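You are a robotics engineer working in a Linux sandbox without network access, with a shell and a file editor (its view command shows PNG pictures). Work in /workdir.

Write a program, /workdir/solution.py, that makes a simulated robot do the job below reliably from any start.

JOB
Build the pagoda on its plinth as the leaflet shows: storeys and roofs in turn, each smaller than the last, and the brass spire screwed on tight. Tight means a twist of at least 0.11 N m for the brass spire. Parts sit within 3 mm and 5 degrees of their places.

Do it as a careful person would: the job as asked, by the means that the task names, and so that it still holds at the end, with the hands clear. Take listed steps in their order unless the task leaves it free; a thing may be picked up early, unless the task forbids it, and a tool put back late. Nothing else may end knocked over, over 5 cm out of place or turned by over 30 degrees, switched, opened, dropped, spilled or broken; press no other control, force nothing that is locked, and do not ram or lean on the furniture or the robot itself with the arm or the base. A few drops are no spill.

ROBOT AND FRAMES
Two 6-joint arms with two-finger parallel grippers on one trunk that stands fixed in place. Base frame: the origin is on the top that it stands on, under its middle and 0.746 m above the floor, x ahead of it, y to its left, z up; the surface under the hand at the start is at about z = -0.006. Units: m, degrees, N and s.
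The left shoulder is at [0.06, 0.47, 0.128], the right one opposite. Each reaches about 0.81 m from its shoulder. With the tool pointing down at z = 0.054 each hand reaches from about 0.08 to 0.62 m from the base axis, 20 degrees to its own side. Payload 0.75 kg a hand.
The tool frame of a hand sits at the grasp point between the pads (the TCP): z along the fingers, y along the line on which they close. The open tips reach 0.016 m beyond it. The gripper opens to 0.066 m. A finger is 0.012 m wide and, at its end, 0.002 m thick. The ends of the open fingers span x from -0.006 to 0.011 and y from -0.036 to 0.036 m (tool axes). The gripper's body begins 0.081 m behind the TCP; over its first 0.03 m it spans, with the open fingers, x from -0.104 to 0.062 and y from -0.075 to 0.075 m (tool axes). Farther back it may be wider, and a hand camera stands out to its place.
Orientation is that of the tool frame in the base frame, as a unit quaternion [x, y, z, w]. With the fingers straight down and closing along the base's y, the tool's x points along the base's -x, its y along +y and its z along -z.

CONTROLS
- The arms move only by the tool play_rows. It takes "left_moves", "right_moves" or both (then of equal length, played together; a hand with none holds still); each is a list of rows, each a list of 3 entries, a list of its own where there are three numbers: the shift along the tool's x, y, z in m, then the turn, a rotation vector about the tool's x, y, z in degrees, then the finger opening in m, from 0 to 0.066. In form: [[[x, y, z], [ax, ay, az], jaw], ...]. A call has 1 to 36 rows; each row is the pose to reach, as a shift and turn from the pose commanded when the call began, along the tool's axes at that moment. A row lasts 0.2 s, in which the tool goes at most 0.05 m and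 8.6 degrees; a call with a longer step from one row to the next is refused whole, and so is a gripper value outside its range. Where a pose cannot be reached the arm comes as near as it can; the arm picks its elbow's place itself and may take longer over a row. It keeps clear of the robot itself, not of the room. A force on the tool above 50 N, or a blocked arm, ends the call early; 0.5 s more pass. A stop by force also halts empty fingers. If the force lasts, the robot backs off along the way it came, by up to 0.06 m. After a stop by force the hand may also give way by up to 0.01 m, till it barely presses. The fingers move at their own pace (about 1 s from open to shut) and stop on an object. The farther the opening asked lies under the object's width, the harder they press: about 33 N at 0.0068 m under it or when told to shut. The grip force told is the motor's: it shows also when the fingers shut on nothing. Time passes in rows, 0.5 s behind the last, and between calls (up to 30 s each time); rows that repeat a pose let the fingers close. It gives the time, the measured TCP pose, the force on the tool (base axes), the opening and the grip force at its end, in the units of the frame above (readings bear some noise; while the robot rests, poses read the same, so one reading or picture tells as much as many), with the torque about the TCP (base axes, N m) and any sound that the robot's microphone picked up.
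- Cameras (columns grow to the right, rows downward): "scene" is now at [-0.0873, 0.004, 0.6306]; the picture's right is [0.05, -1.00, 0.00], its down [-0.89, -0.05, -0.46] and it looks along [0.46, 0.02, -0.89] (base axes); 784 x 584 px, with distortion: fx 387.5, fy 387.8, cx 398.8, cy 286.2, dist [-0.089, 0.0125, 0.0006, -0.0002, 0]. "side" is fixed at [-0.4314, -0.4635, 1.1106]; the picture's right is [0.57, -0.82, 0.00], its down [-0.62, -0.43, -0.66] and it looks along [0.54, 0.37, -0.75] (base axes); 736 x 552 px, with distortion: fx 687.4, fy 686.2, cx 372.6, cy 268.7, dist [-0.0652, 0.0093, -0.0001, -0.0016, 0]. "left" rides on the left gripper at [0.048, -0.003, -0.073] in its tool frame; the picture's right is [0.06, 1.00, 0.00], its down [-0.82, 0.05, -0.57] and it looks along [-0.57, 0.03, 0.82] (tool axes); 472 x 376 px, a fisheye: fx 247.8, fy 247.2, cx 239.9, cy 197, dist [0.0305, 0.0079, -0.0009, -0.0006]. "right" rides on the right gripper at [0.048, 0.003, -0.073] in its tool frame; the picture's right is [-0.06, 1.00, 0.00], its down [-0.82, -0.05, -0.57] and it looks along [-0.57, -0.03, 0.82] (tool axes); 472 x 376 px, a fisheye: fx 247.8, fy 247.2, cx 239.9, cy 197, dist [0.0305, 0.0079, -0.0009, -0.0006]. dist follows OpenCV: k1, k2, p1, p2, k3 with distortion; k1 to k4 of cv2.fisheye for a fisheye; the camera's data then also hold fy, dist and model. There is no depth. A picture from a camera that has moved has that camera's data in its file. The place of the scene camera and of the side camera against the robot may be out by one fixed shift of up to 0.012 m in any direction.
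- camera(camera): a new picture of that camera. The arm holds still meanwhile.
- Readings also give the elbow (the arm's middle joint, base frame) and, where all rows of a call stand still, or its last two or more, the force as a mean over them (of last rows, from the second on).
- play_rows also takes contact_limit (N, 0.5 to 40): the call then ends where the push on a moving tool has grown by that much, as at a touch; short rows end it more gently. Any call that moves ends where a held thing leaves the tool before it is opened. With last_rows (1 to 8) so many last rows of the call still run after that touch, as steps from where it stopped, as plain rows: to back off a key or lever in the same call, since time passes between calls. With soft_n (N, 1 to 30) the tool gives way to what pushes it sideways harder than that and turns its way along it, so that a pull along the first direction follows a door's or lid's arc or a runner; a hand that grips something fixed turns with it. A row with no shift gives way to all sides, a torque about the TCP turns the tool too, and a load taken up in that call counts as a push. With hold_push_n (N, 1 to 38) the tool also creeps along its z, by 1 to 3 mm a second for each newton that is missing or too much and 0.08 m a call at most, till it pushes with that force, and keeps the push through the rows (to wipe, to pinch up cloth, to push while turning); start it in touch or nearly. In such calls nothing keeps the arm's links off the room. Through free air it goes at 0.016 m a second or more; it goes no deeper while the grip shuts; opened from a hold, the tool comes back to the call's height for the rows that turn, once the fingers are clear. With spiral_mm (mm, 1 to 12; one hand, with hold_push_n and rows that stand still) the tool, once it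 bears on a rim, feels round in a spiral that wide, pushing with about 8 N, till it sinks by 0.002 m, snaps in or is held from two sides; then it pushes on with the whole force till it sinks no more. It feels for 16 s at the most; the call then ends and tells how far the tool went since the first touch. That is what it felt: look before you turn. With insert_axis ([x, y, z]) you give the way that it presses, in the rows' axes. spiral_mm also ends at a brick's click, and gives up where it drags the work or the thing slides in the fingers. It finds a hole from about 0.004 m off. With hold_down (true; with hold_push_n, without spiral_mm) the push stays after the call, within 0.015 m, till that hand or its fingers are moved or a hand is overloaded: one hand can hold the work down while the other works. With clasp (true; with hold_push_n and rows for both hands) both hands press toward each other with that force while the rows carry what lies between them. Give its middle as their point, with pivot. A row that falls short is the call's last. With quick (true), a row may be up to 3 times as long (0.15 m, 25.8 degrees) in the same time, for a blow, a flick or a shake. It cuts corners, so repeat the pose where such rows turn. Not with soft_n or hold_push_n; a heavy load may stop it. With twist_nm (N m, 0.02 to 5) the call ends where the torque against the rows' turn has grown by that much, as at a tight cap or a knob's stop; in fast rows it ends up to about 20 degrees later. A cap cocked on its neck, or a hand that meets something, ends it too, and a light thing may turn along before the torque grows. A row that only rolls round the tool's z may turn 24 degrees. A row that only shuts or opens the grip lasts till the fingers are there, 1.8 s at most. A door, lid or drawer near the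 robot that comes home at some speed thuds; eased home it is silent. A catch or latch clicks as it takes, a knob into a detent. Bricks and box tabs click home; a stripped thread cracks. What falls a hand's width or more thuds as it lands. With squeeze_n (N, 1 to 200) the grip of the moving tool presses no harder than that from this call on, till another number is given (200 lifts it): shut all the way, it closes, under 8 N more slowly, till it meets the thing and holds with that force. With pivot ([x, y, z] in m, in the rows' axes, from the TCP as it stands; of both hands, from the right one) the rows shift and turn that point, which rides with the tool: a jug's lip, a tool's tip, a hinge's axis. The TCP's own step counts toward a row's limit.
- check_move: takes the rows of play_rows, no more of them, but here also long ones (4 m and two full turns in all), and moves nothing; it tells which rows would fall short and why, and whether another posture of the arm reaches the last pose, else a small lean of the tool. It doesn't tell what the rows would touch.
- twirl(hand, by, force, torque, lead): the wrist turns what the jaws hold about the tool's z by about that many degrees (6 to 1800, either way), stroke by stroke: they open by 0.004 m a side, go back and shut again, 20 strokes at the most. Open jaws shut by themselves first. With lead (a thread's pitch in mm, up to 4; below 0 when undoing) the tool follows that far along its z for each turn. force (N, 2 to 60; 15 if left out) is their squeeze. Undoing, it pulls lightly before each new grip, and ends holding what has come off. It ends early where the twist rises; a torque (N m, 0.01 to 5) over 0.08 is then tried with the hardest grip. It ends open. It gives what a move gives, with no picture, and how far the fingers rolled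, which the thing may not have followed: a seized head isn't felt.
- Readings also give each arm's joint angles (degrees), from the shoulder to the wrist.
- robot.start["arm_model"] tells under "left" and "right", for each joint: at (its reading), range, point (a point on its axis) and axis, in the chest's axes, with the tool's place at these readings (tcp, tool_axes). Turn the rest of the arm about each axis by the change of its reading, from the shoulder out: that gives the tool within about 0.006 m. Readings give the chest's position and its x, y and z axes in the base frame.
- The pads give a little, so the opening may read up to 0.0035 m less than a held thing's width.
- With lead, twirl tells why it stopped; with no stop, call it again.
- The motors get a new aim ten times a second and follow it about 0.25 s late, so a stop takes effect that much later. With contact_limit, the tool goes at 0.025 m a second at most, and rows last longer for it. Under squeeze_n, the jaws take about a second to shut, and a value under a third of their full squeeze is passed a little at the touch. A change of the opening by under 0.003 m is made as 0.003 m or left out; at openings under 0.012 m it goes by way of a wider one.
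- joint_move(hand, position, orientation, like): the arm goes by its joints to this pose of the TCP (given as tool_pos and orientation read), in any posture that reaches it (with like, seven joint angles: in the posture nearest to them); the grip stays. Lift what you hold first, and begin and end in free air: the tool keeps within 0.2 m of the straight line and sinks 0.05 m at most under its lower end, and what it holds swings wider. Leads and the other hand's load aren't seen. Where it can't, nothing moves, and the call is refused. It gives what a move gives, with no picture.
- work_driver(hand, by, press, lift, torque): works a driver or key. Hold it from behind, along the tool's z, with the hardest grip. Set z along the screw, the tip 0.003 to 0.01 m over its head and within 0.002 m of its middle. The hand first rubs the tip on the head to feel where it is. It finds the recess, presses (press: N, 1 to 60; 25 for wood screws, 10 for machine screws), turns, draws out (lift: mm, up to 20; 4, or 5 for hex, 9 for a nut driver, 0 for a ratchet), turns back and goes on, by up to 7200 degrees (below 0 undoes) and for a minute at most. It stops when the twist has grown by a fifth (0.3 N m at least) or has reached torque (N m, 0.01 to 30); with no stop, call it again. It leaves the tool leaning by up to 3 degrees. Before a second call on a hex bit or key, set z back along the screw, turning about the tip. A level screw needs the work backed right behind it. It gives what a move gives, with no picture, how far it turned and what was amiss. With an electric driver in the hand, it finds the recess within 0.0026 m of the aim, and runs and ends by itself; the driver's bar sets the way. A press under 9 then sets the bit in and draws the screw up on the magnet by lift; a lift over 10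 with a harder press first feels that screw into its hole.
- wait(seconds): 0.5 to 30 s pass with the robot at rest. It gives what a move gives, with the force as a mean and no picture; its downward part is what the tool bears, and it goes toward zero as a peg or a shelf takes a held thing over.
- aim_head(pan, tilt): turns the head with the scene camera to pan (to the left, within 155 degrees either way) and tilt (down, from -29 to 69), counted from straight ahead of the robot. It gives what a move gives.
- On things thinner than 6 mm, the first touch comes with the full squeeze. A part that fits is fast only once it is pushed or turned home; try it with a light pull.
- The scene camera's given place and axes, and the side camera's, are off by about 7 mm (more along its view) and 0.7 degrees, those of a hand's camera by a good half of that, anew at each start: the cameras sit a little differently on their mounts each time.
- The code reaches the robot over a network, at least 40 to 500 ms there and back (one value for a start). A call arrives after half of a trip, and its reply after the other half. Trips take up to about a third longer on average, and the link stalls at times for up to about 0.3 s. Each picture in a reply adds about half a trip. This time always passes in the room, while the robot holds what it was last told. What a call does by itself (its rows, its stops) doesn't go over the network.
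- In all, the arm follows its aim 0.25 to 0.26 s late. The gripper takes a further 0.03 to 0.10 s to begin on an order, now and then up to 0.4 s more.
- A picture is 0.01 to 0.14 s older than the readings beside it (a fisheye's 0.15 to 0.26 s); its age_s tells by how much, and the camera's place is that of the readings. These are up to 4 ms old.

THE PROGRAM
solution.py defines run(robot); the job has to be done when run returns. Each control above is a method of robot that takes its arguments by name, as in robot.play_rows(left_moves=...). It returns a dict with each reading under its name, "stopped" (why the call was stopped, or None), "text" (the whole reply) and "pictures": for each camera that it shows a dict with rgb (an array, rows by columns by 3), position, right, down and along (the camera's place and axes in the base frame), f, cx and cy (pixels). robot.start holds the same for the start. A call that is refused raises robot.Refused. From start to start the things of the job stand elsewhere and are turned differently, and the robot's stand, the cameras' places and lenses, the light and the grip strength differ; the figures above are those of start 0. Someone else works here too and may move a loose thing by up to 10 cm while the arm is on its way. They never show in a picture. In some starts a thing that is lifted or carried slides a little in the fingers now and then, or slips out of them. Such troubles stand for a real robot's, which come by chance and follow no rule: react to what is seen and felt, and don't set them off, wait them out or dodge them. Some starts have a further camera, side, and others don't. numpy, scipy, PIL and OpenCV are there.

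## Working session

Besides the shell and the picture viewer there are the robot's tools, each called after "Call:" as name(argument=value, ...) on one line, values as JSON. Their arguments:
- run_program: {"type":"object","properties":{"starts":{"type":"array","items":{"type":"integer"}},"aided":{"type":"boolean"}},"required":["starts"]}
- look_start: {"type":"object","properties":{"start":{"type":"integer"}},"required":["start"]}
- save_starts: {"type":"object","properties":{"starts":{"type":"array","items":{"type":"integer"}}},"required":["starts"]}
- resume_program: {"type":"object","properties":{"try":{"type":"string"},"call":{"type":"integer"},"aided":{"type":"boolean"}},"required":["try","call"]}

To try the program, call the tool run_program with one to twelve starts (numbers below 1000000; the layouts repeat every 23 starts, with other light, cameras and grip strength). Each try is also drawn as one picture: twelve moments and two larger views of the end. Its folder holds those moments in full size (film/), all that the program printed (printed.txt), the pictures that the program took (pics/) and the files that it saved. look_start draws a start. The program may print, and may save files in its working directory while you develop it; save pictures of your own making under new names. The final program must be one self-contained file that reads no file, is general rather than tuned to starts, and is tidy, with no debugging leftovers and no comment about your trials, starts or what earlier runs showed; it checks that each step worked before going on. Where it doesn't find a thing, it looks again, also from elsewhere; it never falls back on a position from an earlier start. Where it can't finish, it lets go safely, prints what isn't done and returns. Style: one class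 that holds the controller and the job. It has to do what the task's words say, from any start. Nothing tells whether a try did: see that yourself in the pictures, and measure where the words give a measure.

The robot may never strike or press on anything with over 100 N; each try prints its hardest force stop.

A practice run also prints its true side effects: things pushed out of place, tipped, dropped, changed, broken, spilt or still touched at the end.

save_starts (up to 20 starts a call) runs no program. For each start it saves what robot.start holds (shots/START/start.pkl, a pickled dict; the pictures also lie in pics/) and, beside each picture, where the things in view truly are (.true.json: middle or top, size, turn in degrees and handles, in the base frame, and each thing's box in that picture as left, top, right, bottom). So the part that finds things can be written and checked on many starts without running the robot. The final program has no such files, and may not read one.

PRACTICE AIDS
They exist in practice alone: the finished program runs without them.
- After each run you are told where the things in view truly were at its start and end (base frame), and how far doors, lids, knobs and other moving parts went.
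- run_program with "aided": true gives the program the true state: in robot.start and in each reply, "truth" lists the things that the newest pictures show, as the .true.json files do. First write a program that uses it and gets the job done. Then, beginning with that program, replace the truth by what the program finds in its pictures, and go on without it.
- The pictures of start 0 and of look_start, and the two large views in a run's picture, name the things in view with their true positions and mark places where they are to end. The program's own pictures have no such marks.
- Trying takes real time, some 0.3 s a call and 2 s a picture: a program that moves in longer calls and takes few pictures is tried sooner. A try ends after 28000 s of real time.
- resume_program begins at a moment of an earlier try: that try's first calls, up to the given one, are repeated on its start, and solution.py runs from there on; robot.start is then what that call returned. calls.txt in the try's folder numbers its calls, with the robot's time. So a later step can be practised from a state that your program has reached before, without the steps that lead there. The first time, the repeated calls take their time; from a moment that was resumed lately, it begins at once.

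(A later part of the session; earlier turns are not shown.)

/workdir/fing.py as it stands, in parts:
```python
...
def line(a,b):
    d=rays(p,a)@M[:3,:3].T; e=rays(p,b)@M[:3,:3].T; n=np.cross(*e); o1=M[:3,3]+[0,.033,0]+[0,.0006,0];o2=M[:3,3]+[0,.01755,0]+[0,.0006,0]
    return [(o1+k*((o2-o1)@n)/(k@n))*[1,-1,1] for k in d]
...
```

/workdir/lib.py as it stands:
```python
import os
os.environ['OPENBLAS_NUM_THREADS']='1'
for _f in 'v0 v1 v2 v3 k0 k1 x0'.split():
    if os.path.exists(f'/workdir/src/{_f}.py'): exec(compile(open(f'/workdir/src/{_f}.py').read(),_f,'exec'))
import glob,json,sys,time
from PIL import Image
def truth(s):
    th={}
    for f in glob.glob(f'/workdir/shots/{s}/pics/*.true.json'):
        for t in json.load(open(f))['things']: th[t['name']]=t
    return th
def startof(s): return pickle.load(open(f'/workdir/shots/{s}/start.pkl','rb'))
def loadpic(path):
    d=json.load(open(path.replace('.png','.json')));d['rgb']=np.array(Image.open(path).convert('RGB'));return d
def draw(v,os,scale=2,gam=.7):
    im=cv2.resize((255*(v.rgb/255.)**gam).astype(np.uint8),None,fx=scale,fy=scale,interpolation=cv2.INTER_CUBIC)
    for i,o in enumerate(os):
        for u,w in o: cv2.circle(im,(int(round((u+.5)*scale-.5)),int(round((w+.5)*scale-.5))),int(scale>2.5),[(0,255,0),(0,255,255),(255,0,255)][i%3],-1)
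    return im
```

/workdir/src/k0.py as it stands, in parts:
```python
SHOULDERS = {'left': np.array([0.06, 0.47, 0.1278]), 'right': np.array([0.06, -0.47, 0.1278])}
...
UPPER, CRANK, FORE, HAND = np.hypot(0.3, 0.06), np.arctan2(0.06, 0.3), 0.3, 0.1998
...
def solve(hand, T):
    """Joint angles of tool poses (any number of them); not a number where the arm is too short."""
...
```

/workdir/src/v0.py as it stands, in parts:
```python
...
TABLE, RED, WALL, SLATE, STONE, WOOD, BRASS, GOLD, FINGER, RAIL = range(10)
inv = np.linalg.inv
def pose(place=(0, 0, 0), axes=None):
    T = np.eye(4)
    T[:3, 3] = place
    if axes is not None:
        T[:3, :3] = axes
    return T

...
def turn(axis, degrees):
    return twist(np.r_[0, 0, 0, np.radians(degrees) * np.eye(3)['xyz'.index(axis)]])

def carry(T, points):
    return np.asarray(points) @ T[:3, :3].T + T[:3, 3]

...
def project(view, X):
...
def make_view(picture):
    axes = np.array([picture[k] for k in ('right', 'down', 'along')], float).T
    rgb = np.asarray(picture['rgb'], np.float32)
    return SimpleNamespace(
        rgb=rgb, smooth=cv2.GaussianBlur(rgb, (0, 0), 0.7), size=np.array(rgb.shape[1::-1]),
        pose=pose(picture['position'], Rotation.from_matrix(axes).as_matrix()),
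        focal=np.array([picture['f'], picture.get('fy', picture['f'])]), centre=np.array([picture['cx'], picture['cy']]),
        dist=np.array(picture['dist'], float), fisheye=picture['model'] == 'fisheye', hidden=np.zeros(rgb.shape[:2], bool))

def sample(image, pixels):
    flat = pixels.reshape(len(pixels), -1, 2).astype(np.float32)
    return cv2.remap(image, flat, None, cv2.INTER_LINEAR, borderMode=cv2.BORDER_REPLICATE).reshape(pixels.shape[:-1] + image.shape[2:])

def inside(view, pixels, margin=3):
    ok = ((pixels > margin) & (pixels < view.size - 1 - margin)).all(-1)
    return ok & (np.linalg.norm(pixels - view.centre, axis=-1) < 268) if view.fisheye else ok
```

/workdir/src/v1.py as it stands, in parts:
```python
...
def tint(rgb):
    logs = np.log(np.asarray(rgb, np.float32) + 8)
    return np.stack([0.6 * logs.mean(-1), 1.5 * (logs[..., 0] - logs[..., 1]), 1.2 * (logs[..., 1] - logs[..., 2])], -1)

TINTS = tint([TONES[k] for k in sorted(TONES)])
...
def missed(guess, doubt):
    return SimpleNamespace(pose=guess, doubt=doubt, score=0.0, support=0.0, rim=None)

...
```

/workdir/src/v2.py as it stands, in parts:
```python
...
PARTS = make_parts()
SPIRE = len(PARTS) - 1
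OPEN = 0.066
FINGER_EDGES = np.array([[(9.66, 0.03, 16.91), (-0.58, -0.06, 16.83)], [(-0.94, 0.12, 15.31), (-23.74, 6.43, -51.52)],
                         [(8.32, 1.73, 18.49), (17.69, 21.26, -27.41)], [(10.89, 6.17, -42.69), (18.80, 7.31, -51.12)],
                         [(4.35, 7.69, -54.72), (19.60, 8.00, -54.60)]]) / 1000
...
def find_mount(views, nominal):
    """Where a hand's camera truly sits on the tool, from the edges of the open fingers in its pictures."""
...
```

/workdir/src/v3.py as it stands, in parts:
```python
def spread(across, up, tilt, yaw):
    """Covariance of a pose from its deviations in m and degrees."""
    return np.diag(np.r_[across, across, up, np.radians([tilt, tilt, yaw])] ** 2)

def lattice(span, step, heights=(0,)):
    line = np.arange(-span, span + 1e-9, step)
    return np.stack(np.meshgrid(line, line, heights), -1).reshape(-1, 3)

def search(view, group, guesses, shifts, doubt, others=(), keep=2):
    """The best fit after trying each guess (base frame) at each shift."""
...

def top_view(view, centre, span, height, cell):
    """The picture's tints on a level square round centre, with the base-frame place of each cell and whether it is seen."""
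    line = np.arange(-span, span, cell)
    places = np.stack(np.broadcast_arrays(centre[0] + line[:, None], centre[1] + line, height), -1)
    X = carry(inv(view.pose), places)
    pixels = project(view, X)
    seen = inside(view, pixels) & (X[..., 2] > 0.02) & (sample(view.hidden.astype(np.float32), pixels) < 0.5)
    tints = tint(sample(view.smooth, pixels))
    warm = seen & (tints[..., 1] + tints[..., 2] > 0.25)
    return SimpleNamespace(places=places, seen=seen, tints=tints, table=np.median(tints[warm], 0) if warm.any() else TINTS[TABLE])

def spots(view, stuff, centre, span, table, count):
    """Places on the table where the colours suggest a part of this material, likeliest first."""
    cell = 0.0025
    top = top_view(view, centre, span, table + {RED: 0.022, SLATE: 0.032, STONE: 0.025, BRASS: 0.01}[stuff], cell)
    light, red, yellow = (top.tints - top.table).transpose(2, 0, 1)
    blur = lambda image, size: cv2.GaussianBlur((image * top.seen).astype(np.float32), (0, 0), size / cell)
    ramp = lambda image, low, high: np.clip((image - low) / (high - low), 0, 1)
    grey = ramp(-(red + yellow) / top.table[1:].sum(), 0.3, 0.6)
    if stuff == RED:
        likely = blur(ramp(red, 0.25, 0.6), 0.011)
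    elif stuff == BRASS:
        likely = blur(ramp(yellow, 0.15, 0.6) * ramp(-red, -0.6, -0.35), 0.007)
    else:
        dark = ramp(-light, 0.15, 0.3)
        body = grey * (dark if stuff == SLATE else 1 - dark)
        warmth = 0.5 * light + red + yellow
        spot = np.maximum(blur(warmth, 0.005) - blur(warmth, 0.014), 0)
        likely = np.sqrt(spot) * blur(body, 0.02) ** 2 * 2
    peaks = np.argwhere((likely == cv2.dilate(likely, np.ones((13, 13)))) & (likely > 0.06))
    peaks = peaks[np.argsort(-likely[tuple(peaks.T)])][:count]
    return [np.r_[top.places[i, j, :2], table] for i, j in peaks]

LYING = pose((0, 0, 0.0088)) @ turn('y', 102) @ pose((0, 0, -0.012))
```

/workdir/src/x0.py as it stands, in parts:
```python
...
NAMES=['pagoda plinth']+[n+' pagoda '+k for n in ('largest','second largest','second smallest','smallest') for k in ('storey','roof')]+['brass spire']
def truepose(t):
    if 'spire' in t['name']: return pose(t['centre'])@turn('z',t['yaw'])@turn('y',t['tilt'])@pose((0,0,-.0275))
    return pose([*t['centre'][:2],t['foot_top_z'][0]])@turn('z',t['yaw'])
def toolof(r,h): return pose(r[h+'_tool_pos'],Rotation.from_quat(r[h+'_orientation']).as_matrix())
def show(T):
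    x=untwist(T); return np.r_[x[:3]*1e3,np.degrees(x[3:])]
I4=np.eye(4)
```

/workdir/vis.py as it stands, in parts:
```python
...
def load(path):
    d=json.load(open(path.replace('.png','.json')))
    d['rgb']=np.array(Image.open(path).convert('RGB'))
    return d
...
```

```bash
cd /workdir && cat > src/k1.py <<'E'

HAND_BALLS = np.array([(0, 0, -105, 40), (0, 48, -92, 30), (0, -48, -92, 30), (-48, 0, -103, 30), (-80, 0, -100, 27),
                       (44, 0, -88, 22), (0, 0, -150, 40), (0, 0, -200, 42)]) / 1000
FINGER_BALLS = np.array([(4, 2, 11, 6), (4, 6, -3, 11), (2, 10, -24, 17), (0, 15, -55, 26)]) / 1000

def arm_balls(hand, tools, gap=OPEN):
    """Centres and radii of balls that cover the arm at these tool poses; the fingers come first."""
    q = solve(hand, tools)
    lean, fingers = q[..., 1] + CRANK, FINGER_BALLS + (0, gap / 2, 0, 0)
    elbow = SHOULDERS[hand] + UPPER * np.stack([np.cos(q[..., 0]) * np.sin(lean), np.sin(q[..., 0]) * np.sin(lean), np.cos(lean)], -1)
    local = np.vstack([fingers, fingers * (1, -1, 1, 1), HAND_BALLS])
    centres = local[:, :3] @ np.swapaxes(tools[..., :3, :3], -1, -2) + tools[..., None, :3, 3]
    fore = centres[..., -1:, :] + np.linspace(0.17, 1, 6)[:, None] * (elbow[..., None, :] - centres[..., -1:, :])
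    upper = SHOULDERS[hand] + np.linspace(0.2, 0.8, 4)[:, None] * (elbow[..., None, :] - SHOULDERS[hand])
    return np.concatenate([centres, fore, upper], -2), np.r_[local[:, 3], [0.042] * 6, [0.055] * 4]
E
cat > t4.py <<'E'
from lib import *
ims=[]
for s in (0,3):
    d=startof(s);v=make_view(d['pictures']['scene']);v0=v
    P=truepose(truth(s)[NAMES[0]]);f=search(v,[(PARTS[0].shape,I4)],[P],lattice(.03,.003),spread(.01,.012,1,6));v.pose=pose((P-v.pose@f.pose)[:3,3])@v.pose
    X=np.stack(np.meshgrid(np.arange(.7,-.7,-.0015),np.arange(.3,-.25,-.0015))[::-1]+(np.full((367,934),P[2,3]),),-1)
    im=(255*(sample(v.rgb,project(v,carry(inv(v.pose),X)))/255)**.5).astype(np.uint8).copy()
    for x in np.arange(-.2,.31,.1): cv2.line(im,(0,int((.3-x)/.0015)),(934,int((.3-x)/.0015)),(0,255,0))
    for y in np.arange(-.6,.61,.1): cv2.line(im,(int((.7-y)/.0015),0),(int((.7-y)/.0015),367),(0,255,0))
    ims.append(im)
d=startof(0);v=make_view(d['pictures']['side']);im=draw(v,[],1.27,.55)
for h in SHOULDERS:
    for c,r in zip(*arm_balls(h,toolof(d,h))):
        X=carry(inv(v.pose),c);cv2.circle(im,tuple((project(v,X)*1.27).astype(int).tolist()),int(r/X[2]*v.focal[0]*1.27),(0,255,0))
    for z in np.arange(0,.13,.04): cv2.circle(im,tuple((project(v,carry(inv(v.pose),[.06,SHOULDERS[h][1],z]))*1.27).astype(int).tolist()),2,(255,0,0))
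for z in np.arange(0,.71,.1): cv2.circle(im,tuple((project(v,carry(inv(v.pose),[0,0,z]))*1.27).astype(int).tolist()),2,(255,0,0))
Image.fromarray(np.vstack(ims+[im[:,:934]])).save('pics/a.jpg',quality=88)
for s in range(6): d=startof(s);print(d['pictures']['scene']['position'],d['head pan, tilt'],d['pictures']['scene']['f'])
E
python3 t4.py
```

```text
[-0.09  0.    0.63] [3.1, 62.7] 387.5
[-0.08  0.    0.64] [1.8, 57.3] 425.8
[-0.09 -0.    0.63] [-1.2, 64.9] 407.6
[-0.09 -0.    0.63] [-3.6, 65.7] 429.1
[-0.08  0.02  0.64] [16.0, 57.6] 464.7
[-0.08  0.01  0.64] [7.0, 58.1] 406.2
```

View /workdir/pics/a.jpg

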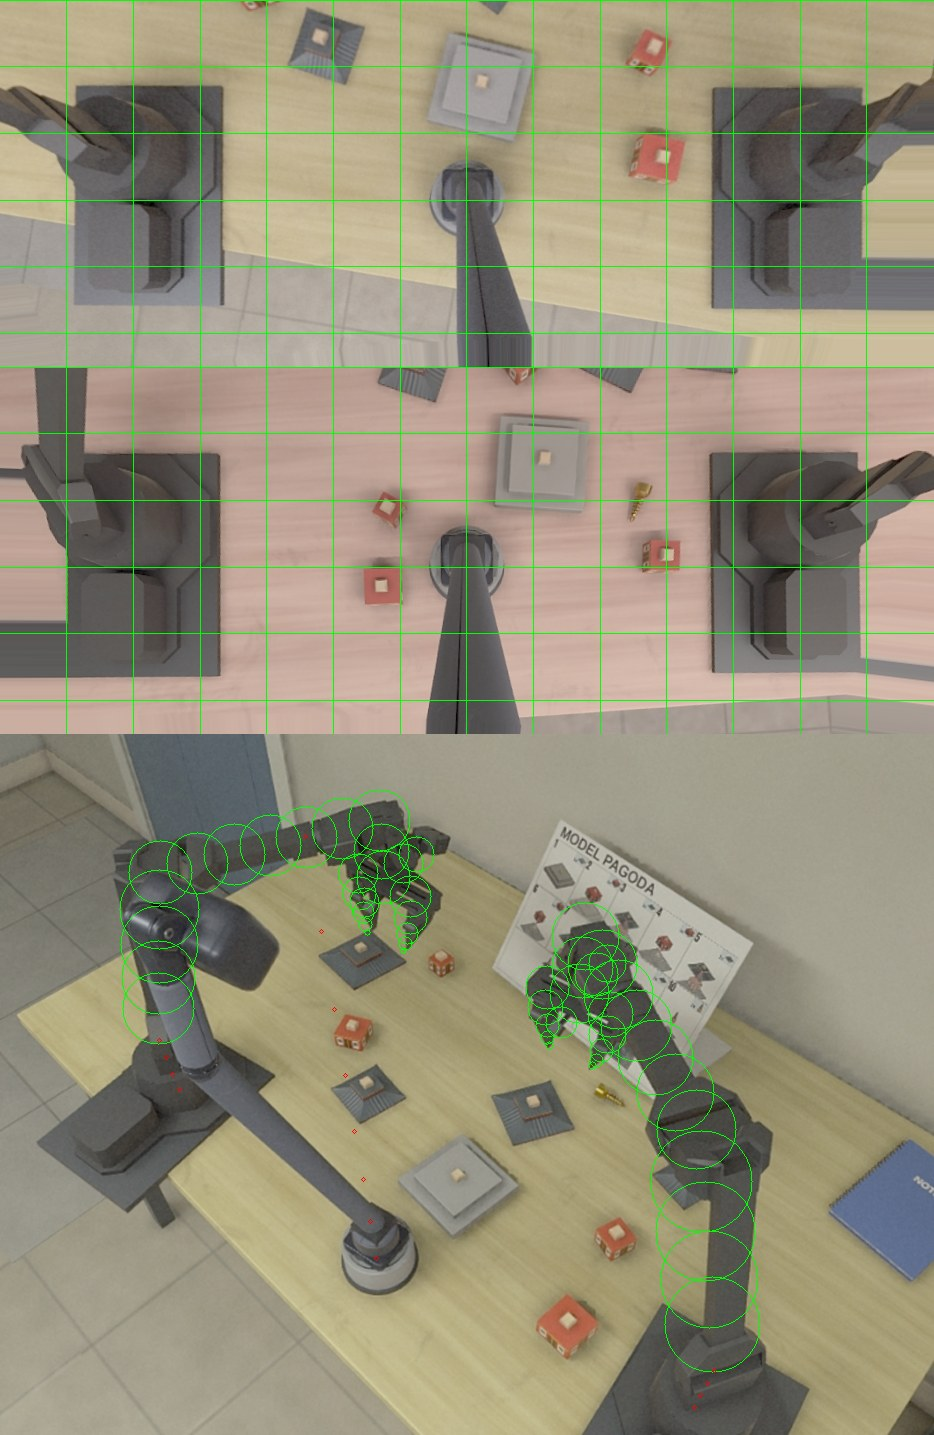

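```bash
cd /workdir && cat >> src/k1.py <<'E'

def box(T, *half):
    return SimpleNamespace(pose=T, half=np.array(half, float))

FIXED = [box(pose((0.005, y, 0)), 0.167, 0.103, 0.012) for y in (-0.47, 0.47)]
FIXED += [box(pose((0.06, y, 0.07)) @ turn('z', a), 0.066, 0.028, 0.08) for y in (-0.47, 0.47) for a in (0, 45, 90, 135)]
FIXED += [box(pose((-0.075, y, 0.04)), 0.065, 0.05, 0.04) for y in (-0.47, 0.47)]
FIXED += [box(pose((0, 0, 0.035)) @ turn('z', a), 0.052, 0.022, 0.04) for a in (0, 45, 90, 135)]
FIXED += [box(pose((-0.09, 0, 0.26)) @ turn('y', -27), 0.035, 0.035, 0.22)]
HEAD = box(pose((-0.13, 0, 0.62)), 0.1, 0.1, 0.16)

def clearance(boxes, centres, radii):
    """Distance of each ball from each box (last axis)."""
    back = inv(np.array([b.pose for b in boxes]))
    local = (centres @ back[:, :3, :3].reshape(-1, 3).T).reshape(*centres.shape[:-1], -1, 3) + back[:, :3, 3]
    beyond = np.abs(local) - [b.half for b in boxes]
    return np.linalg.norm(np.maximum(beyond, 0), axis=-1) + np.minimum(beyond.max(-1), 0) - radii[:, None]

def cover(view, boxes=(), centres=(), radii=()):
    """The pixels that these boxes and balls cover."""
    mask, back = np.zeros(view.hidden.shape, np.uint8), inv(view.pose)
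    corners = np.stack(np.meshgrid(*[(-1, 1)] * 3), -1).reshape(-1, 3)
    for b in boxes:
        X = carry(back @ b.pose, corners * b.half)
        if X[:, 2].min() > 0.02:
            cv2.fillConvexPoly(mask, cv2.convexHull(project(view, X).astype(np.int32)), 1)
    for centre, radius in zip(centres, radii):
        X = carry(back, centre)
        if X[2] > max(radius, 0.4 * np.linalg.norm(X)):
            scale = view.focal[0] / (np.linalg.norm(X) if view.fisheye else X[2])
            cv2.circle(mask, project(view, X).astype(int).tolist(), int(radius * scale), 1, -1)
    return mask > 0
E
python3 - <<'E'
s=open('/workdir/src/v3.py').read()
a=s.index("        dark = ramp(-light");b=s.index("    peaks = np.argwhere")
s=s[:a]+'''        dark = ramp(-light, 0.08, 0.25)
        body = grey * (dark if stuff == SLATE else 1 - 0.7 * dark)
        size = 0.02 if stuff == SLATE else 0.035
        likely = blur(body, size) - blur(np.where(top.seen, body, 0), 2.2 * size)
'''+s[b:]
s=s.replace("(sample(view.hidden.astype(np.float32), pixels) < 0.5)","(sample((view.hidden | view.known).astype(np.float32), pixels) < 0.5)")
s+='''
def find_parts(view, parts, centre, span, table, loose):
    """Poses (base frame) of those of these parts that stand on the table round centre; loose widens the search."""
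    found = {}
    for stuff in {PARTS[k].stuff for k in parts}:
        kin = [k for k in range(len(PARTS)) if PARTS[k].stuff == stuff]
        shifts = lattice(0.012 + 0.006 * loose, 0.003, (-0.012, 0, 0.012) if loose else (0,))
        for place in spots(view, stuff, centre, span, table, 2 if loose else len(kin) + 4):
            if stuff == BRASS:
                guesses, doubt = [pose(place) @ turn('z', a) @ LYING for a in range(0, 360, 15)], spread(0.006, 0.006, 4, 4)
            else:
                guesses, doubt = [pose(place) @ turn('z', a) for a in range(0, 90, 10)], spread(0.01, 0.01, 4 if loose else 1, 6)
            fits = {k: search(view, [(PARTS[k].shape, np.eye(4))], guesses, shifts, doubt) for k in kin}
            k = max(fits, key=lambda k: fits[k].score)
            if k in parts and fits[k].score > (found[k].score if k in found else 0.4) and fits[k].support > 15:
                found[k] = fits[k]
    return found
'''
open('/workdir/src/v3.py','w').write(s)
s=open('/workdir/src/v0.py').read()
s=s.replace("hidden=np.zeros(rgb.shape[:2], bool))","\n        hidden=np.zeros(rgb.shape[:2], bool), known=np.zeros(rgb.shape[:2], bool))")
open('/workdir/src/v0.py','w').write(s)
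E
cat > t3.py <<'E'
from lib import *
for s in eval(sys.argv[1]):
    d=startof(s);th=truth(s);v=make_view(d['pictures']['scene']);t=time.time();o='%2d '%s
    for h in SHOULDERS: v.hidden|=cover(v,(),*arm_balls(h,toolof(d,h)))
    v.known=cover(v,FIXED)
    F=find_parts(v,range(10),(.25,0),.62,-.005,False)
    for k in range(10):
        if k not in F: o+='   ---    ';continue
        E=inv(truepose(th[NAMES[k]]))@v.pose@F[k].pose
        ok=np.linalg.norm(E[:3,3])<.04 and (k<9 or E[2,2]>.9)
        o+=' %s%2d/%3d/%2d'%(' ' if ok else '!',F[k].score*100,F[k].support,np.linalg.norm(E[:3,3])*1e3)
    print(o,'%.1f'%(time.time()-t),flush=True)
E
python3 t3.py "range(0,23,2)" > /tmp/a & python3 t3.py "range(1,23,2)" >/tmp/b; wait; sort -n /tmp/a /tmp/b
```

```text
 0   61/ 85/18  71/102/19   ---      76/110/17   ---      76/115/20  68/189/19  73/ 72/19   ---      66/162/23 3.9
 1   64/ 97/20  72/106/11   ---      78/111/12   ---      79/110/11   ---      81/146/ 9 !51/119/544  73/178/10 3.4
 2   60/ 87/18  82/108/18   ---      78/119/15   ---      79/111/16  72/183/14  79/116/16 !43/ 94/388  74/153/18 3.9
 3   48/ 79/22  79/117/ 9   ---      79/145/26   ---      71/110/14   ---      75/102/ 8   ---      55/185/13 4.6
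 4   64/ 94/15  76/117/12   ---      76/100/ 8   ---      78/109/12   ---      74/ 95/ 7  60/145/13  62/193/11 3.8
 5   54/ 74/16  74/104/15   ---      82/132/19   ---      65/ 98/13   ---      69/ 96/17 !53/119/575  72/156/16 4.0
 6   60/ 94/11  68/ 94/ 8   ---      79/116/ 4   ---      76/ 96/10  67/192/ 3  74/ 81/ 4  67/149/ 8 !59/101/679 4.2
 7   61/ 95/13  79/111/ 9   ---      79/117/ 7   ---      70/ 92/ 9  67/175/ 7  75/ 94/15 !46/ 92/279  62/133/ 8 4.5
 8   53/ 77/20  79/159/18   ---      90/107/23   ---      69/104/21   ---      72/ 96/23  58/146/20  53/185/14 4.0
 9   68/111/13  82/131/ 8   ---      77/118/ 9   ---      73/101/11   ---      80/ 99/ 9 !52/110/583  76/125/12 4.4
10   62/ 88/16  78/102/15   ---      74/ 89/17   ---      75/ 89/17  76/168/18  78/ 93/10  70/142/16  62/176/ 9 4.2
11   61/ 88/11  73/ 97/ 9   ---      70/ 94/14 !48/128/300  74/111/ 8   ---      81/145/13   ---     !76/ 81/12 4.1
12   60/ 91/26  69/105/15   ---      76/107/17   ---      78/112/12 !40/ 96/141  75/113/14  71/148/14  59/149/14 3.7
13   56/ 94/21  79/116/13   ---      86/144/12   ---      70/ 94/13   ---      86/145/ 8  67/158/13  70/189/20 4.8
14   65/ 91/ 9  81/152/ 4   ---      73/103/13   ---      69/ 88/ 6   ---      82/ 96/11   ---     !55/ 96/15 3.6
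15   60/ 91/36  69/111/27   ---      83/126/28   ---     !66/ 80/40   ---      83/148/27  67/158/23  71/201/32 3.8
16   56/ 91/20  80/156/18   ---      83/152/17   ---      78/105/20   ---      72/105/16   ---      78/163/20 4.1
17   69/ 96/22  71/101/24   ---      82/135/17   ---      72/109/18  75/156/15  75/ 98/20  66/146/19   ---     4.2
18   54/ 74/19  69/102/14   ---      74/100/20   ---      69/ 93/31   ---      75/ 89/15   ---      63/162/14 3.4
19   57/ 87/ 6   ---       ---      72/111/ 5   ---      73/ 62/16   ---      74/ 98/ 7  44/106/ 8 !57/ 87/14 4.4
20   72/119/ 3  83/124/ 3   ---      84/115/ 0   ---      80/117/ 6   ---      81/116/ 2  71/143/ 3  65/166/ 7 3.7
21   61/ 83/25  82/112/18   ---      74/101/21   ---      77/104/19   ---      80/131/22   ---       ---     3.7
22   68/ 90/21  75/110/23   ---      74/110/21   ---      79/133/23  65/180/22  79/ 93/24   ---     !64/120/51 3.4
```

```bash
cd /workdir && cat > t4.py <<'E'
from lib import *
ims=[]
for s in (0,11,14,17,19,22):
    d=startof(s);v=make_view(d['pictures']['scene'])
    for h in SHOULDERS: v.hidden|=cover(v,(),*arm_balls(h,toolof(d,h)))
    v.known=cover(v,FIXED)
    im=draw(v,[],1);im[v.hidden|v.known,2]=160
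    for st,col in ((SLATE,(0,255,0)),(BRASS,(255,0,255))):
      for i,c in enumerate(spots(v,st,(.25,0),.62,-.005,8)):
        cv2.putText(im,str(i),project(v,carry(inv(v.pose),c)).astype(int).tolist(),0,.6,col,2)
    ims.append(im)
Image.fromarray(np.vstack([np.hstack(ims[i:i+2]) for i in (0,2,4)])).save('pics/a.jpg',quality=88)
E
python3 t4.py
```

```text
(no output)
```

View /workdir/pics/a.jpg

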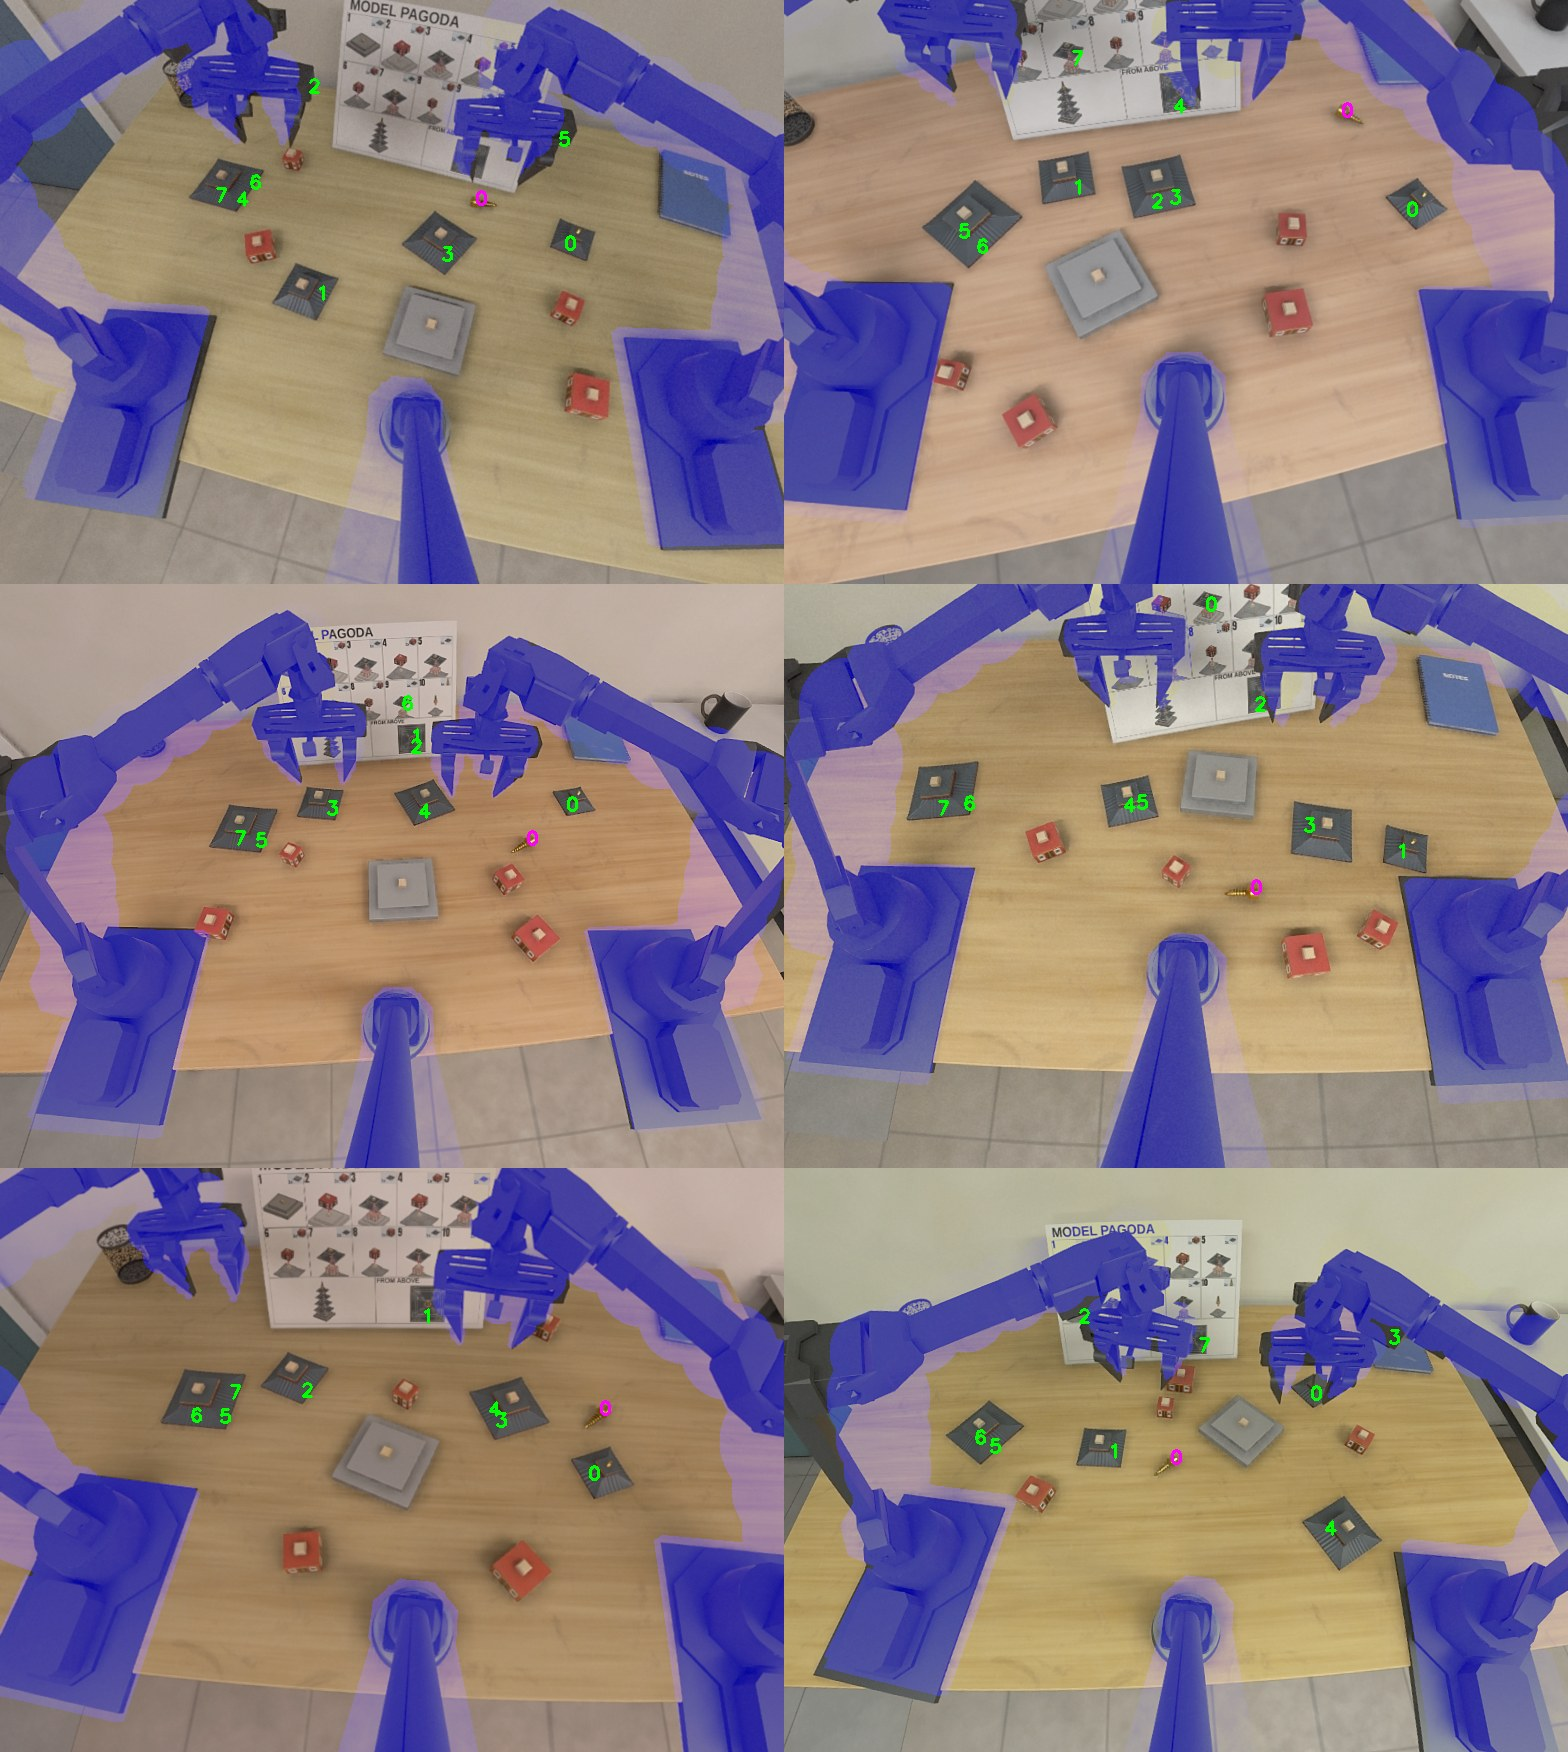

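```bash
cd /workdir && python3 - <<'E'
s=open('/workdir/src/v3.py').read()
s=s[:s.index('def top_view')]+'''CELL = 0.0025
LYING = pose((0, 0, 0.0088)) @ turn('y', 102) @ pose((0, 0, -0.012))

def ramp(image, low, high):
    return np.clip((image - low) / (high - low), 0, 1)

def disc(radius):
    return cv2.getStructuringElement(cv2.MORPH_ELLIPSE, (2 * int(radius / CELL) + 1,) * 2)

def top_view(view, centre, span):
    """The picture laid on a level square round centre: each cell's place, and its colour against the table's."""
    line = np.arange(-span, span, CELL)
    places = np.stack(np.broadcast_arrays(centre[0] + line[:, None], centre[1] + line, centre[2]), -1)
    X = carry(inv(view.pose), places)
    pixels = project(view, X)
    seen = inside(view, pixels) & (X[..., 2] > 0.02) & (sample((view.hidden | view.known).astype(np.float32), pixels) < 0.5)
    tints = tint(sample(view.smooth, pixels))
    warm = seen & (tints[..., 1:].sum(-1) > 0.3)
    table = np.median(tints[warm], 0) if warm.any() else TINTS[TABLE]
    light, red, yellow = (tints - table).transpose(2, 0, 1)
    return SimpleNamespace(places=places, seen=seen, light=light, red=red, yellow=yellow, dark=ramp(-light, 0.08, 0.25),
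                           grey=ramp(-(red + yellow) / table[1:].sum(), 0.3, 0.6))

def spots(view, stuff, centre, span, count):
    """Poses on the table where the colours suggest a part of this material, likeliest first."""
    height = {RED: 0.022, SLATE: 0.008, STONE: 0.02, BRASS: 0.009}[stuff]
    top = top_view(view, centre + (0, 0, height), span)
    body, size = {RED: (ramp(top.red, 0.25, 0.6), 0.012), SLATE: (top.grey * top.dark, 0.027),
                  STONE: (top.grey * (1 - 0.7 * top.dark), 0.04),
                  BRASS: (ramp(top.yellow, 0.1, 0.5) * ramp(-top.red, -0.6, -0.35), 0.01)}[stuff]
    body = cv2.morphologyEx((body * top.seen).astype(np.float32), cv2.MORPH_CLOSE, disc(min(0.7 * size, 0.02)))
    likely = cv2.GaussianBlur(body, (0, 0), size / CELL) - 0.6 * cv2.GaussianBlur(body, (0, 0), 2.5 * size / CELL)
    peaks = np.argwhere((likely == cv2.dilate(likely, disc(0.025))) & (likely > 0.06))
    found = []
    for i, j in peaks[np.argsort(-likely[tuple(peaks.T)])][:count]:
        place, yaw = top.places[i, j] - (0, 0, height), 0
        if stuff == BRASS:
            away = top.places[..., :2] - place[:2]
            far = np.linalg.norm(away, axis=-1)
            tail = (away * (body * (far > 0.016) * (far < 0.045))[..., None]).sum((0, 1))
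            yaw = np.degrees(np.arctan2(tail[1], tail[0]))
        found.append(pose(place) @ turn('z', yaw))
    return found

def find_parts(view, wanted, centre, span):
    """Fits (in the camera's frame) of those wanted parts that stand on the table round centre."""
    found, near = {}, view.fisheye
    shifts = lattice(0.018, 0.003, (-0.012, 0, 0.012)) if near else lattice(0.012, 0.003)
    for stuff in {PARTS[k].stuff for k in wanted}:
        kin = [k for k, part in enumerate(PARTS) if part.stuff == stuff]
        for spot in spots(view, stuff, np.array(centre), span, 3 if near or stuff == BRASS else len(kin) + 4):
            if stuff == BRASS and not near:
                if not any(np.linalg.norm((view.pose @ f.pose - spot)[:2, 3]) < 0.04 for f in found.values()):
                    found.setdefault(SPIRE, missed(inv(view.pose) @ spot @ LYING, None))
                continue
            if stuff == BRASS:
                guesses, doubt = [spot @ turn('z', a) @ LYING for a in range(-30, 31, 10)], spread(0.006, 0.006, 4, 4)
            else:
                guesses, doubt = [spot @ turn('z', a) for a in range(0, 90, 10)], spread(0.01, 0.01, 4 if near else 1, 6)
            fits = {k: search(view, [(PARTS[k].shape, np.eye(4))], guesses, shifts, doubt) for k in kin}
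            k = max(fits, key=lambda k: fits[k].score)
            if k in wanted and fits[k].score > (found[k].score if k in found else 0.45) and fits[k].support > 30:
                found[k] = fits[k]
    return found

def find_leaflet(view, table):
    """The leaning leaflet as a box, by the line where its paper meets the table."""
    top = top_view(view, (0.55, 0, table), 0.55)
    paper = np.where(top.seen, top.grey * (1 - 0.5 * top.dark), 0.4).astype(np.float32)
    x, y = np.meshgrid(*[np.arange(-0.3, 0.301, CELL)] * 2, indexing='ij')
    best = (0.35, None)
    for yaw in range(-36, 37, 2):
        back, side = carry(turn('z', -yaw), np.stack([x, y, 0 * x], -1)).transpose(2, 0, 1)[:2]
        strip = (np.abs(back) < 0.02) & (np.abs(side) < 0.205)
        ends = (back > 0) & (back < 0.04) & (np.abs(side) > 0.23) & (np.abs(side) < 0.28)
        kernel = np.sign(back) * strip / (strip.sum() / 2) - 0.6 * ends / ends.sum()
        score = cv2.filter2D(paper, -1, kernel.astype(np.float32))[:, 70:-70]
        if score.max() > best[0]:
            best = (score.max(), pose(top.places[:, 70:-70][np.unravel_index(score.argmax(), score.shape)]) @ turn('z', yaw))
    return None if best[1] is None else box(best[1] @ turn('y', 18) @ pose((0.03, 0, 0.135)), 0.03, 0.215, 0.145)
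'''
open('/workdir/src/v3.py','w').write(s)
E
cat > t3.py <<'E'
from lib import *
for s in eval(sys.argv[1]):
    d=startof(s);th=truth(s);v=make_view(d['pictures']['scene']);t=time.time();o='%2d '%s
    for h in SHOULDERS: v.hidden|=cover(v,(),*arm_balls(h,toolof(d,h)))
    L=find_leaflet(v,-.005)
    v.known=cover(v,FIXED+([L] if L else []))
    F=find_parts(v,range(10),(.25,0,-.005),.62)
    for k in range(10):
        if k not in F: o+='   ---    ';continue
        E=inv(truepose(th[NAMES[k]]))@v.pose@F[k].pose
        ok=np.linalg.norm(E[:3,3])<.04 and (k<9 or E[2,2]>.9)
        o+=' %s%2d/%3d/%2d'%(' ' if ok else '!',F[k].score*100,F[k].support,np.linalg.norm(E[:3,3])*1e3)
    if L and 'pagoda leaflet' in th:
        q=th['pagoda leaflet'];W=pose([*q['centre'][:2],-.005])@turn('z',q['yaw']+90)@pose((-.0965,0,0));o+=str(show(inv(W)@L.pose@pose((-.03,0,-.135)))[[0,1,5]].round())
    print(o,'%.1f'%(time.time()-t),flush=True)
E
python3 t3.py "range(0,23,2)" > /tmp/a & python3 t3.py "range(1,23,2)" >/tmp/b; wait; sort -n /tmp/a /tmp/b
cat > t1.py <<'E'
from lib import *
S,cams=pickle.load(open('fing.pkl','rb'));ims=[]
for s,i in ((4,1),(6,1),(8,0),(10,1),(13,1),(18,1)):
    d=startof(s);h=('left','right')[i]
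    v=make_view(d['pictures'][h]);M=find_mount([v],inv(toolof(d,h))@v.pose)
    X=np.vstack([(a+np.linspace(0,1,8)[:,None]*(b-a)+(0,.033,0))*(1,k,1) for a,b in FINGER_EDGES for k in (1,-1)])
    ims.append(draw(v,[project(v,carry(inv(m),X)) for m in (M,cams[2*s+i])],1.3,.5)[130:])
Image.fromarray(np.vstack([np.hstack(ims[i:i+2]) for i in (0,2,4)])).save('pics/a.png')
E
python3 t1.py
```

```text
 0   61/ 86/18  71/102/19  60/164/17  76/110/17  66/187/19  76/115/20  68/186/18  73/ 73/19  58/134/20   0/  0/19[  1. -16.  -0.] 4.5
 1   64/ 97/20  72/106/11  71/217/11  79/111/12  71/198/ 9  79/109/10  68/197/10  81/142/ 9  61/126/12   0/  0/10 4.5
 2   60/ 87/17  82/107/18  68/202/16  77/118/14  70/197/17  79/110/16  72/183/14  80/117/16  58/132/15   0/  0/19[-15. -13.   0.] 3.9
 3   48/ 79/22  79/117/ 9  57/169/14  79/145/27  70/153/19  71/109/15  66/191/12  75/102/ 9  58/127/17   0/  0/ 9[-7.  5. -1.] 4.4
 4   64/ 94/15  78/112/12  62/171/ 4  76/100/ 8  70/185/11  79/111/13  63/173/11  74/ 95/ 7  60/143/14   0/  0/ 9 3.8
 5   54/ 74/16  74/104/15  67/193/18  81/131/19  64/184/15  66/ 99/14  68/190/17  69/ 96/17  57/133/17   0/  0/18[21. -9.  0.] 3.5
 6   60/ 94/12  67/ 92/ 7  68/195/ 4  79/116/ 4  65/186/ 5  76/ 96/10  67/192/ 3  75/ 81/ 4  66/149/ 8   0/  0/11[-9.  9. -2.] 3.8
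 7   62/ 96/14  79/111/ 9  71/194/ 7  79/117/ 8  76/190/ 8  72/ 99/ 8  67/175/ 7  75/ 94/14  62/133/ 9   0/  0/10[-1.  3. -1.] 3.3
 8   54/ 78/20  79/159/18  63/178/26  90/107/23  63/178/24  68/103/21  65/133/22  72/ 99/23  58/146/20   0/  0/12[ 0. 33.  1.] 4.5
 9   68/111/13  81/130/ 8  66/178/ 8  76/117/ 9  72/201/10  73/101/11  70/181/ 5  80/ 99/ 9  62/141/11   0/  0/18[-5. -4. -1.] 4.5
10   62/ 88/16  78/104/16  72/151/22  74/ 88/17  68/168/18  76/ 90/17  76/168/17  77/ 93/10  70/142/16   0/  0/ 5[-4. 37.  1.] 3.7
11   61/ 88/11  73/ 97/ 9  74/198/12  71/ 97/13  71/187/ 9  74/111/ 8  71/189/12  81/145/13  65/158/ 8   0/  0/10[ 12. -17.   0.] 3.9
12   60/ 91/27  70/105/15  75/192/23  76/107/17  63/191/19  78/113/11  67/180/17  74/113/15  70/147/14   0/  0/ 1[-6. -9. -1.] 4.5
13   57/ 94/21  79/115/13  72/162/16  85/139/11  65/185/14  70/ 99/14  67/176/13  86/145/ 8  67/157/13   0/  0/13[-5.  3.  0.] 3.9
14   65/ 91/ 9  80/152/ 4  70/188/12  73/104/12  66/178/ 9  69/ 88/ 6  65/166/12  82/ 96/11  60/115/ 9   0/  0/18[23. 45. -1.] 3.1
15   61/ 93/36  69/112/27  76/192/29  83/126/28  65/191/24  66/ 80/37  66/186/25  83/148/27  67/158/23   0/  0/15[  2. -18.  -0.] 3.8
16   56/ 91/20  80/156/17  66/193/12  83/153/17  65/141/17  77/104/20  70/171/15  72/105/16  54/128/19   0/  0/17[14. -8.  1.] 3.8
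17   69/ 96/23  71/100/25  67/193/15  83/152/13  71/213/17  72/110/17  75/156/15  75/ 98/20  67/147/19   0/  0/15[12. 14.  0.] 3.8
18   53/ 73/19  69/102/13  61/173/20  74/ 99/19  62/161/14  69/ 93/27  64/156/17  75/ 88/15  60/131/14   0/  0/16[17. -5. -0.] 3.6
19   57/ 87/ 6  73/113/ 7  67/196/11  72/111/ 5  64/182/ 8  74/ 62/15  67/180/10  74/ 98/ 7  62/148/ 7   0/  0/18[17.  4. -1.] 4.1
20   72/119/ 3  83/123/ 3  68/196/ 3  84/115/ 0  71/215/ 6  78/115/ 6  68/198/ 3  81/116/ 2  71/142/ 2   0/  0/10[ 4.  9. -1.] 3.7
21   60/ 84/26  82/112/18  63/166/24  74/101/21  62/168/22  77/104/19  67/171/24  80/131/22  61/125/20   ---    [21. 31.  0.] 3.6
22   67/ 90/21  75/110/23  71/182/24  74/109/21  69/153/21  79/133/23  65/180/22  79/ 99/23   ---       0/  0/19[-14.  26.   0.] 3.9
```

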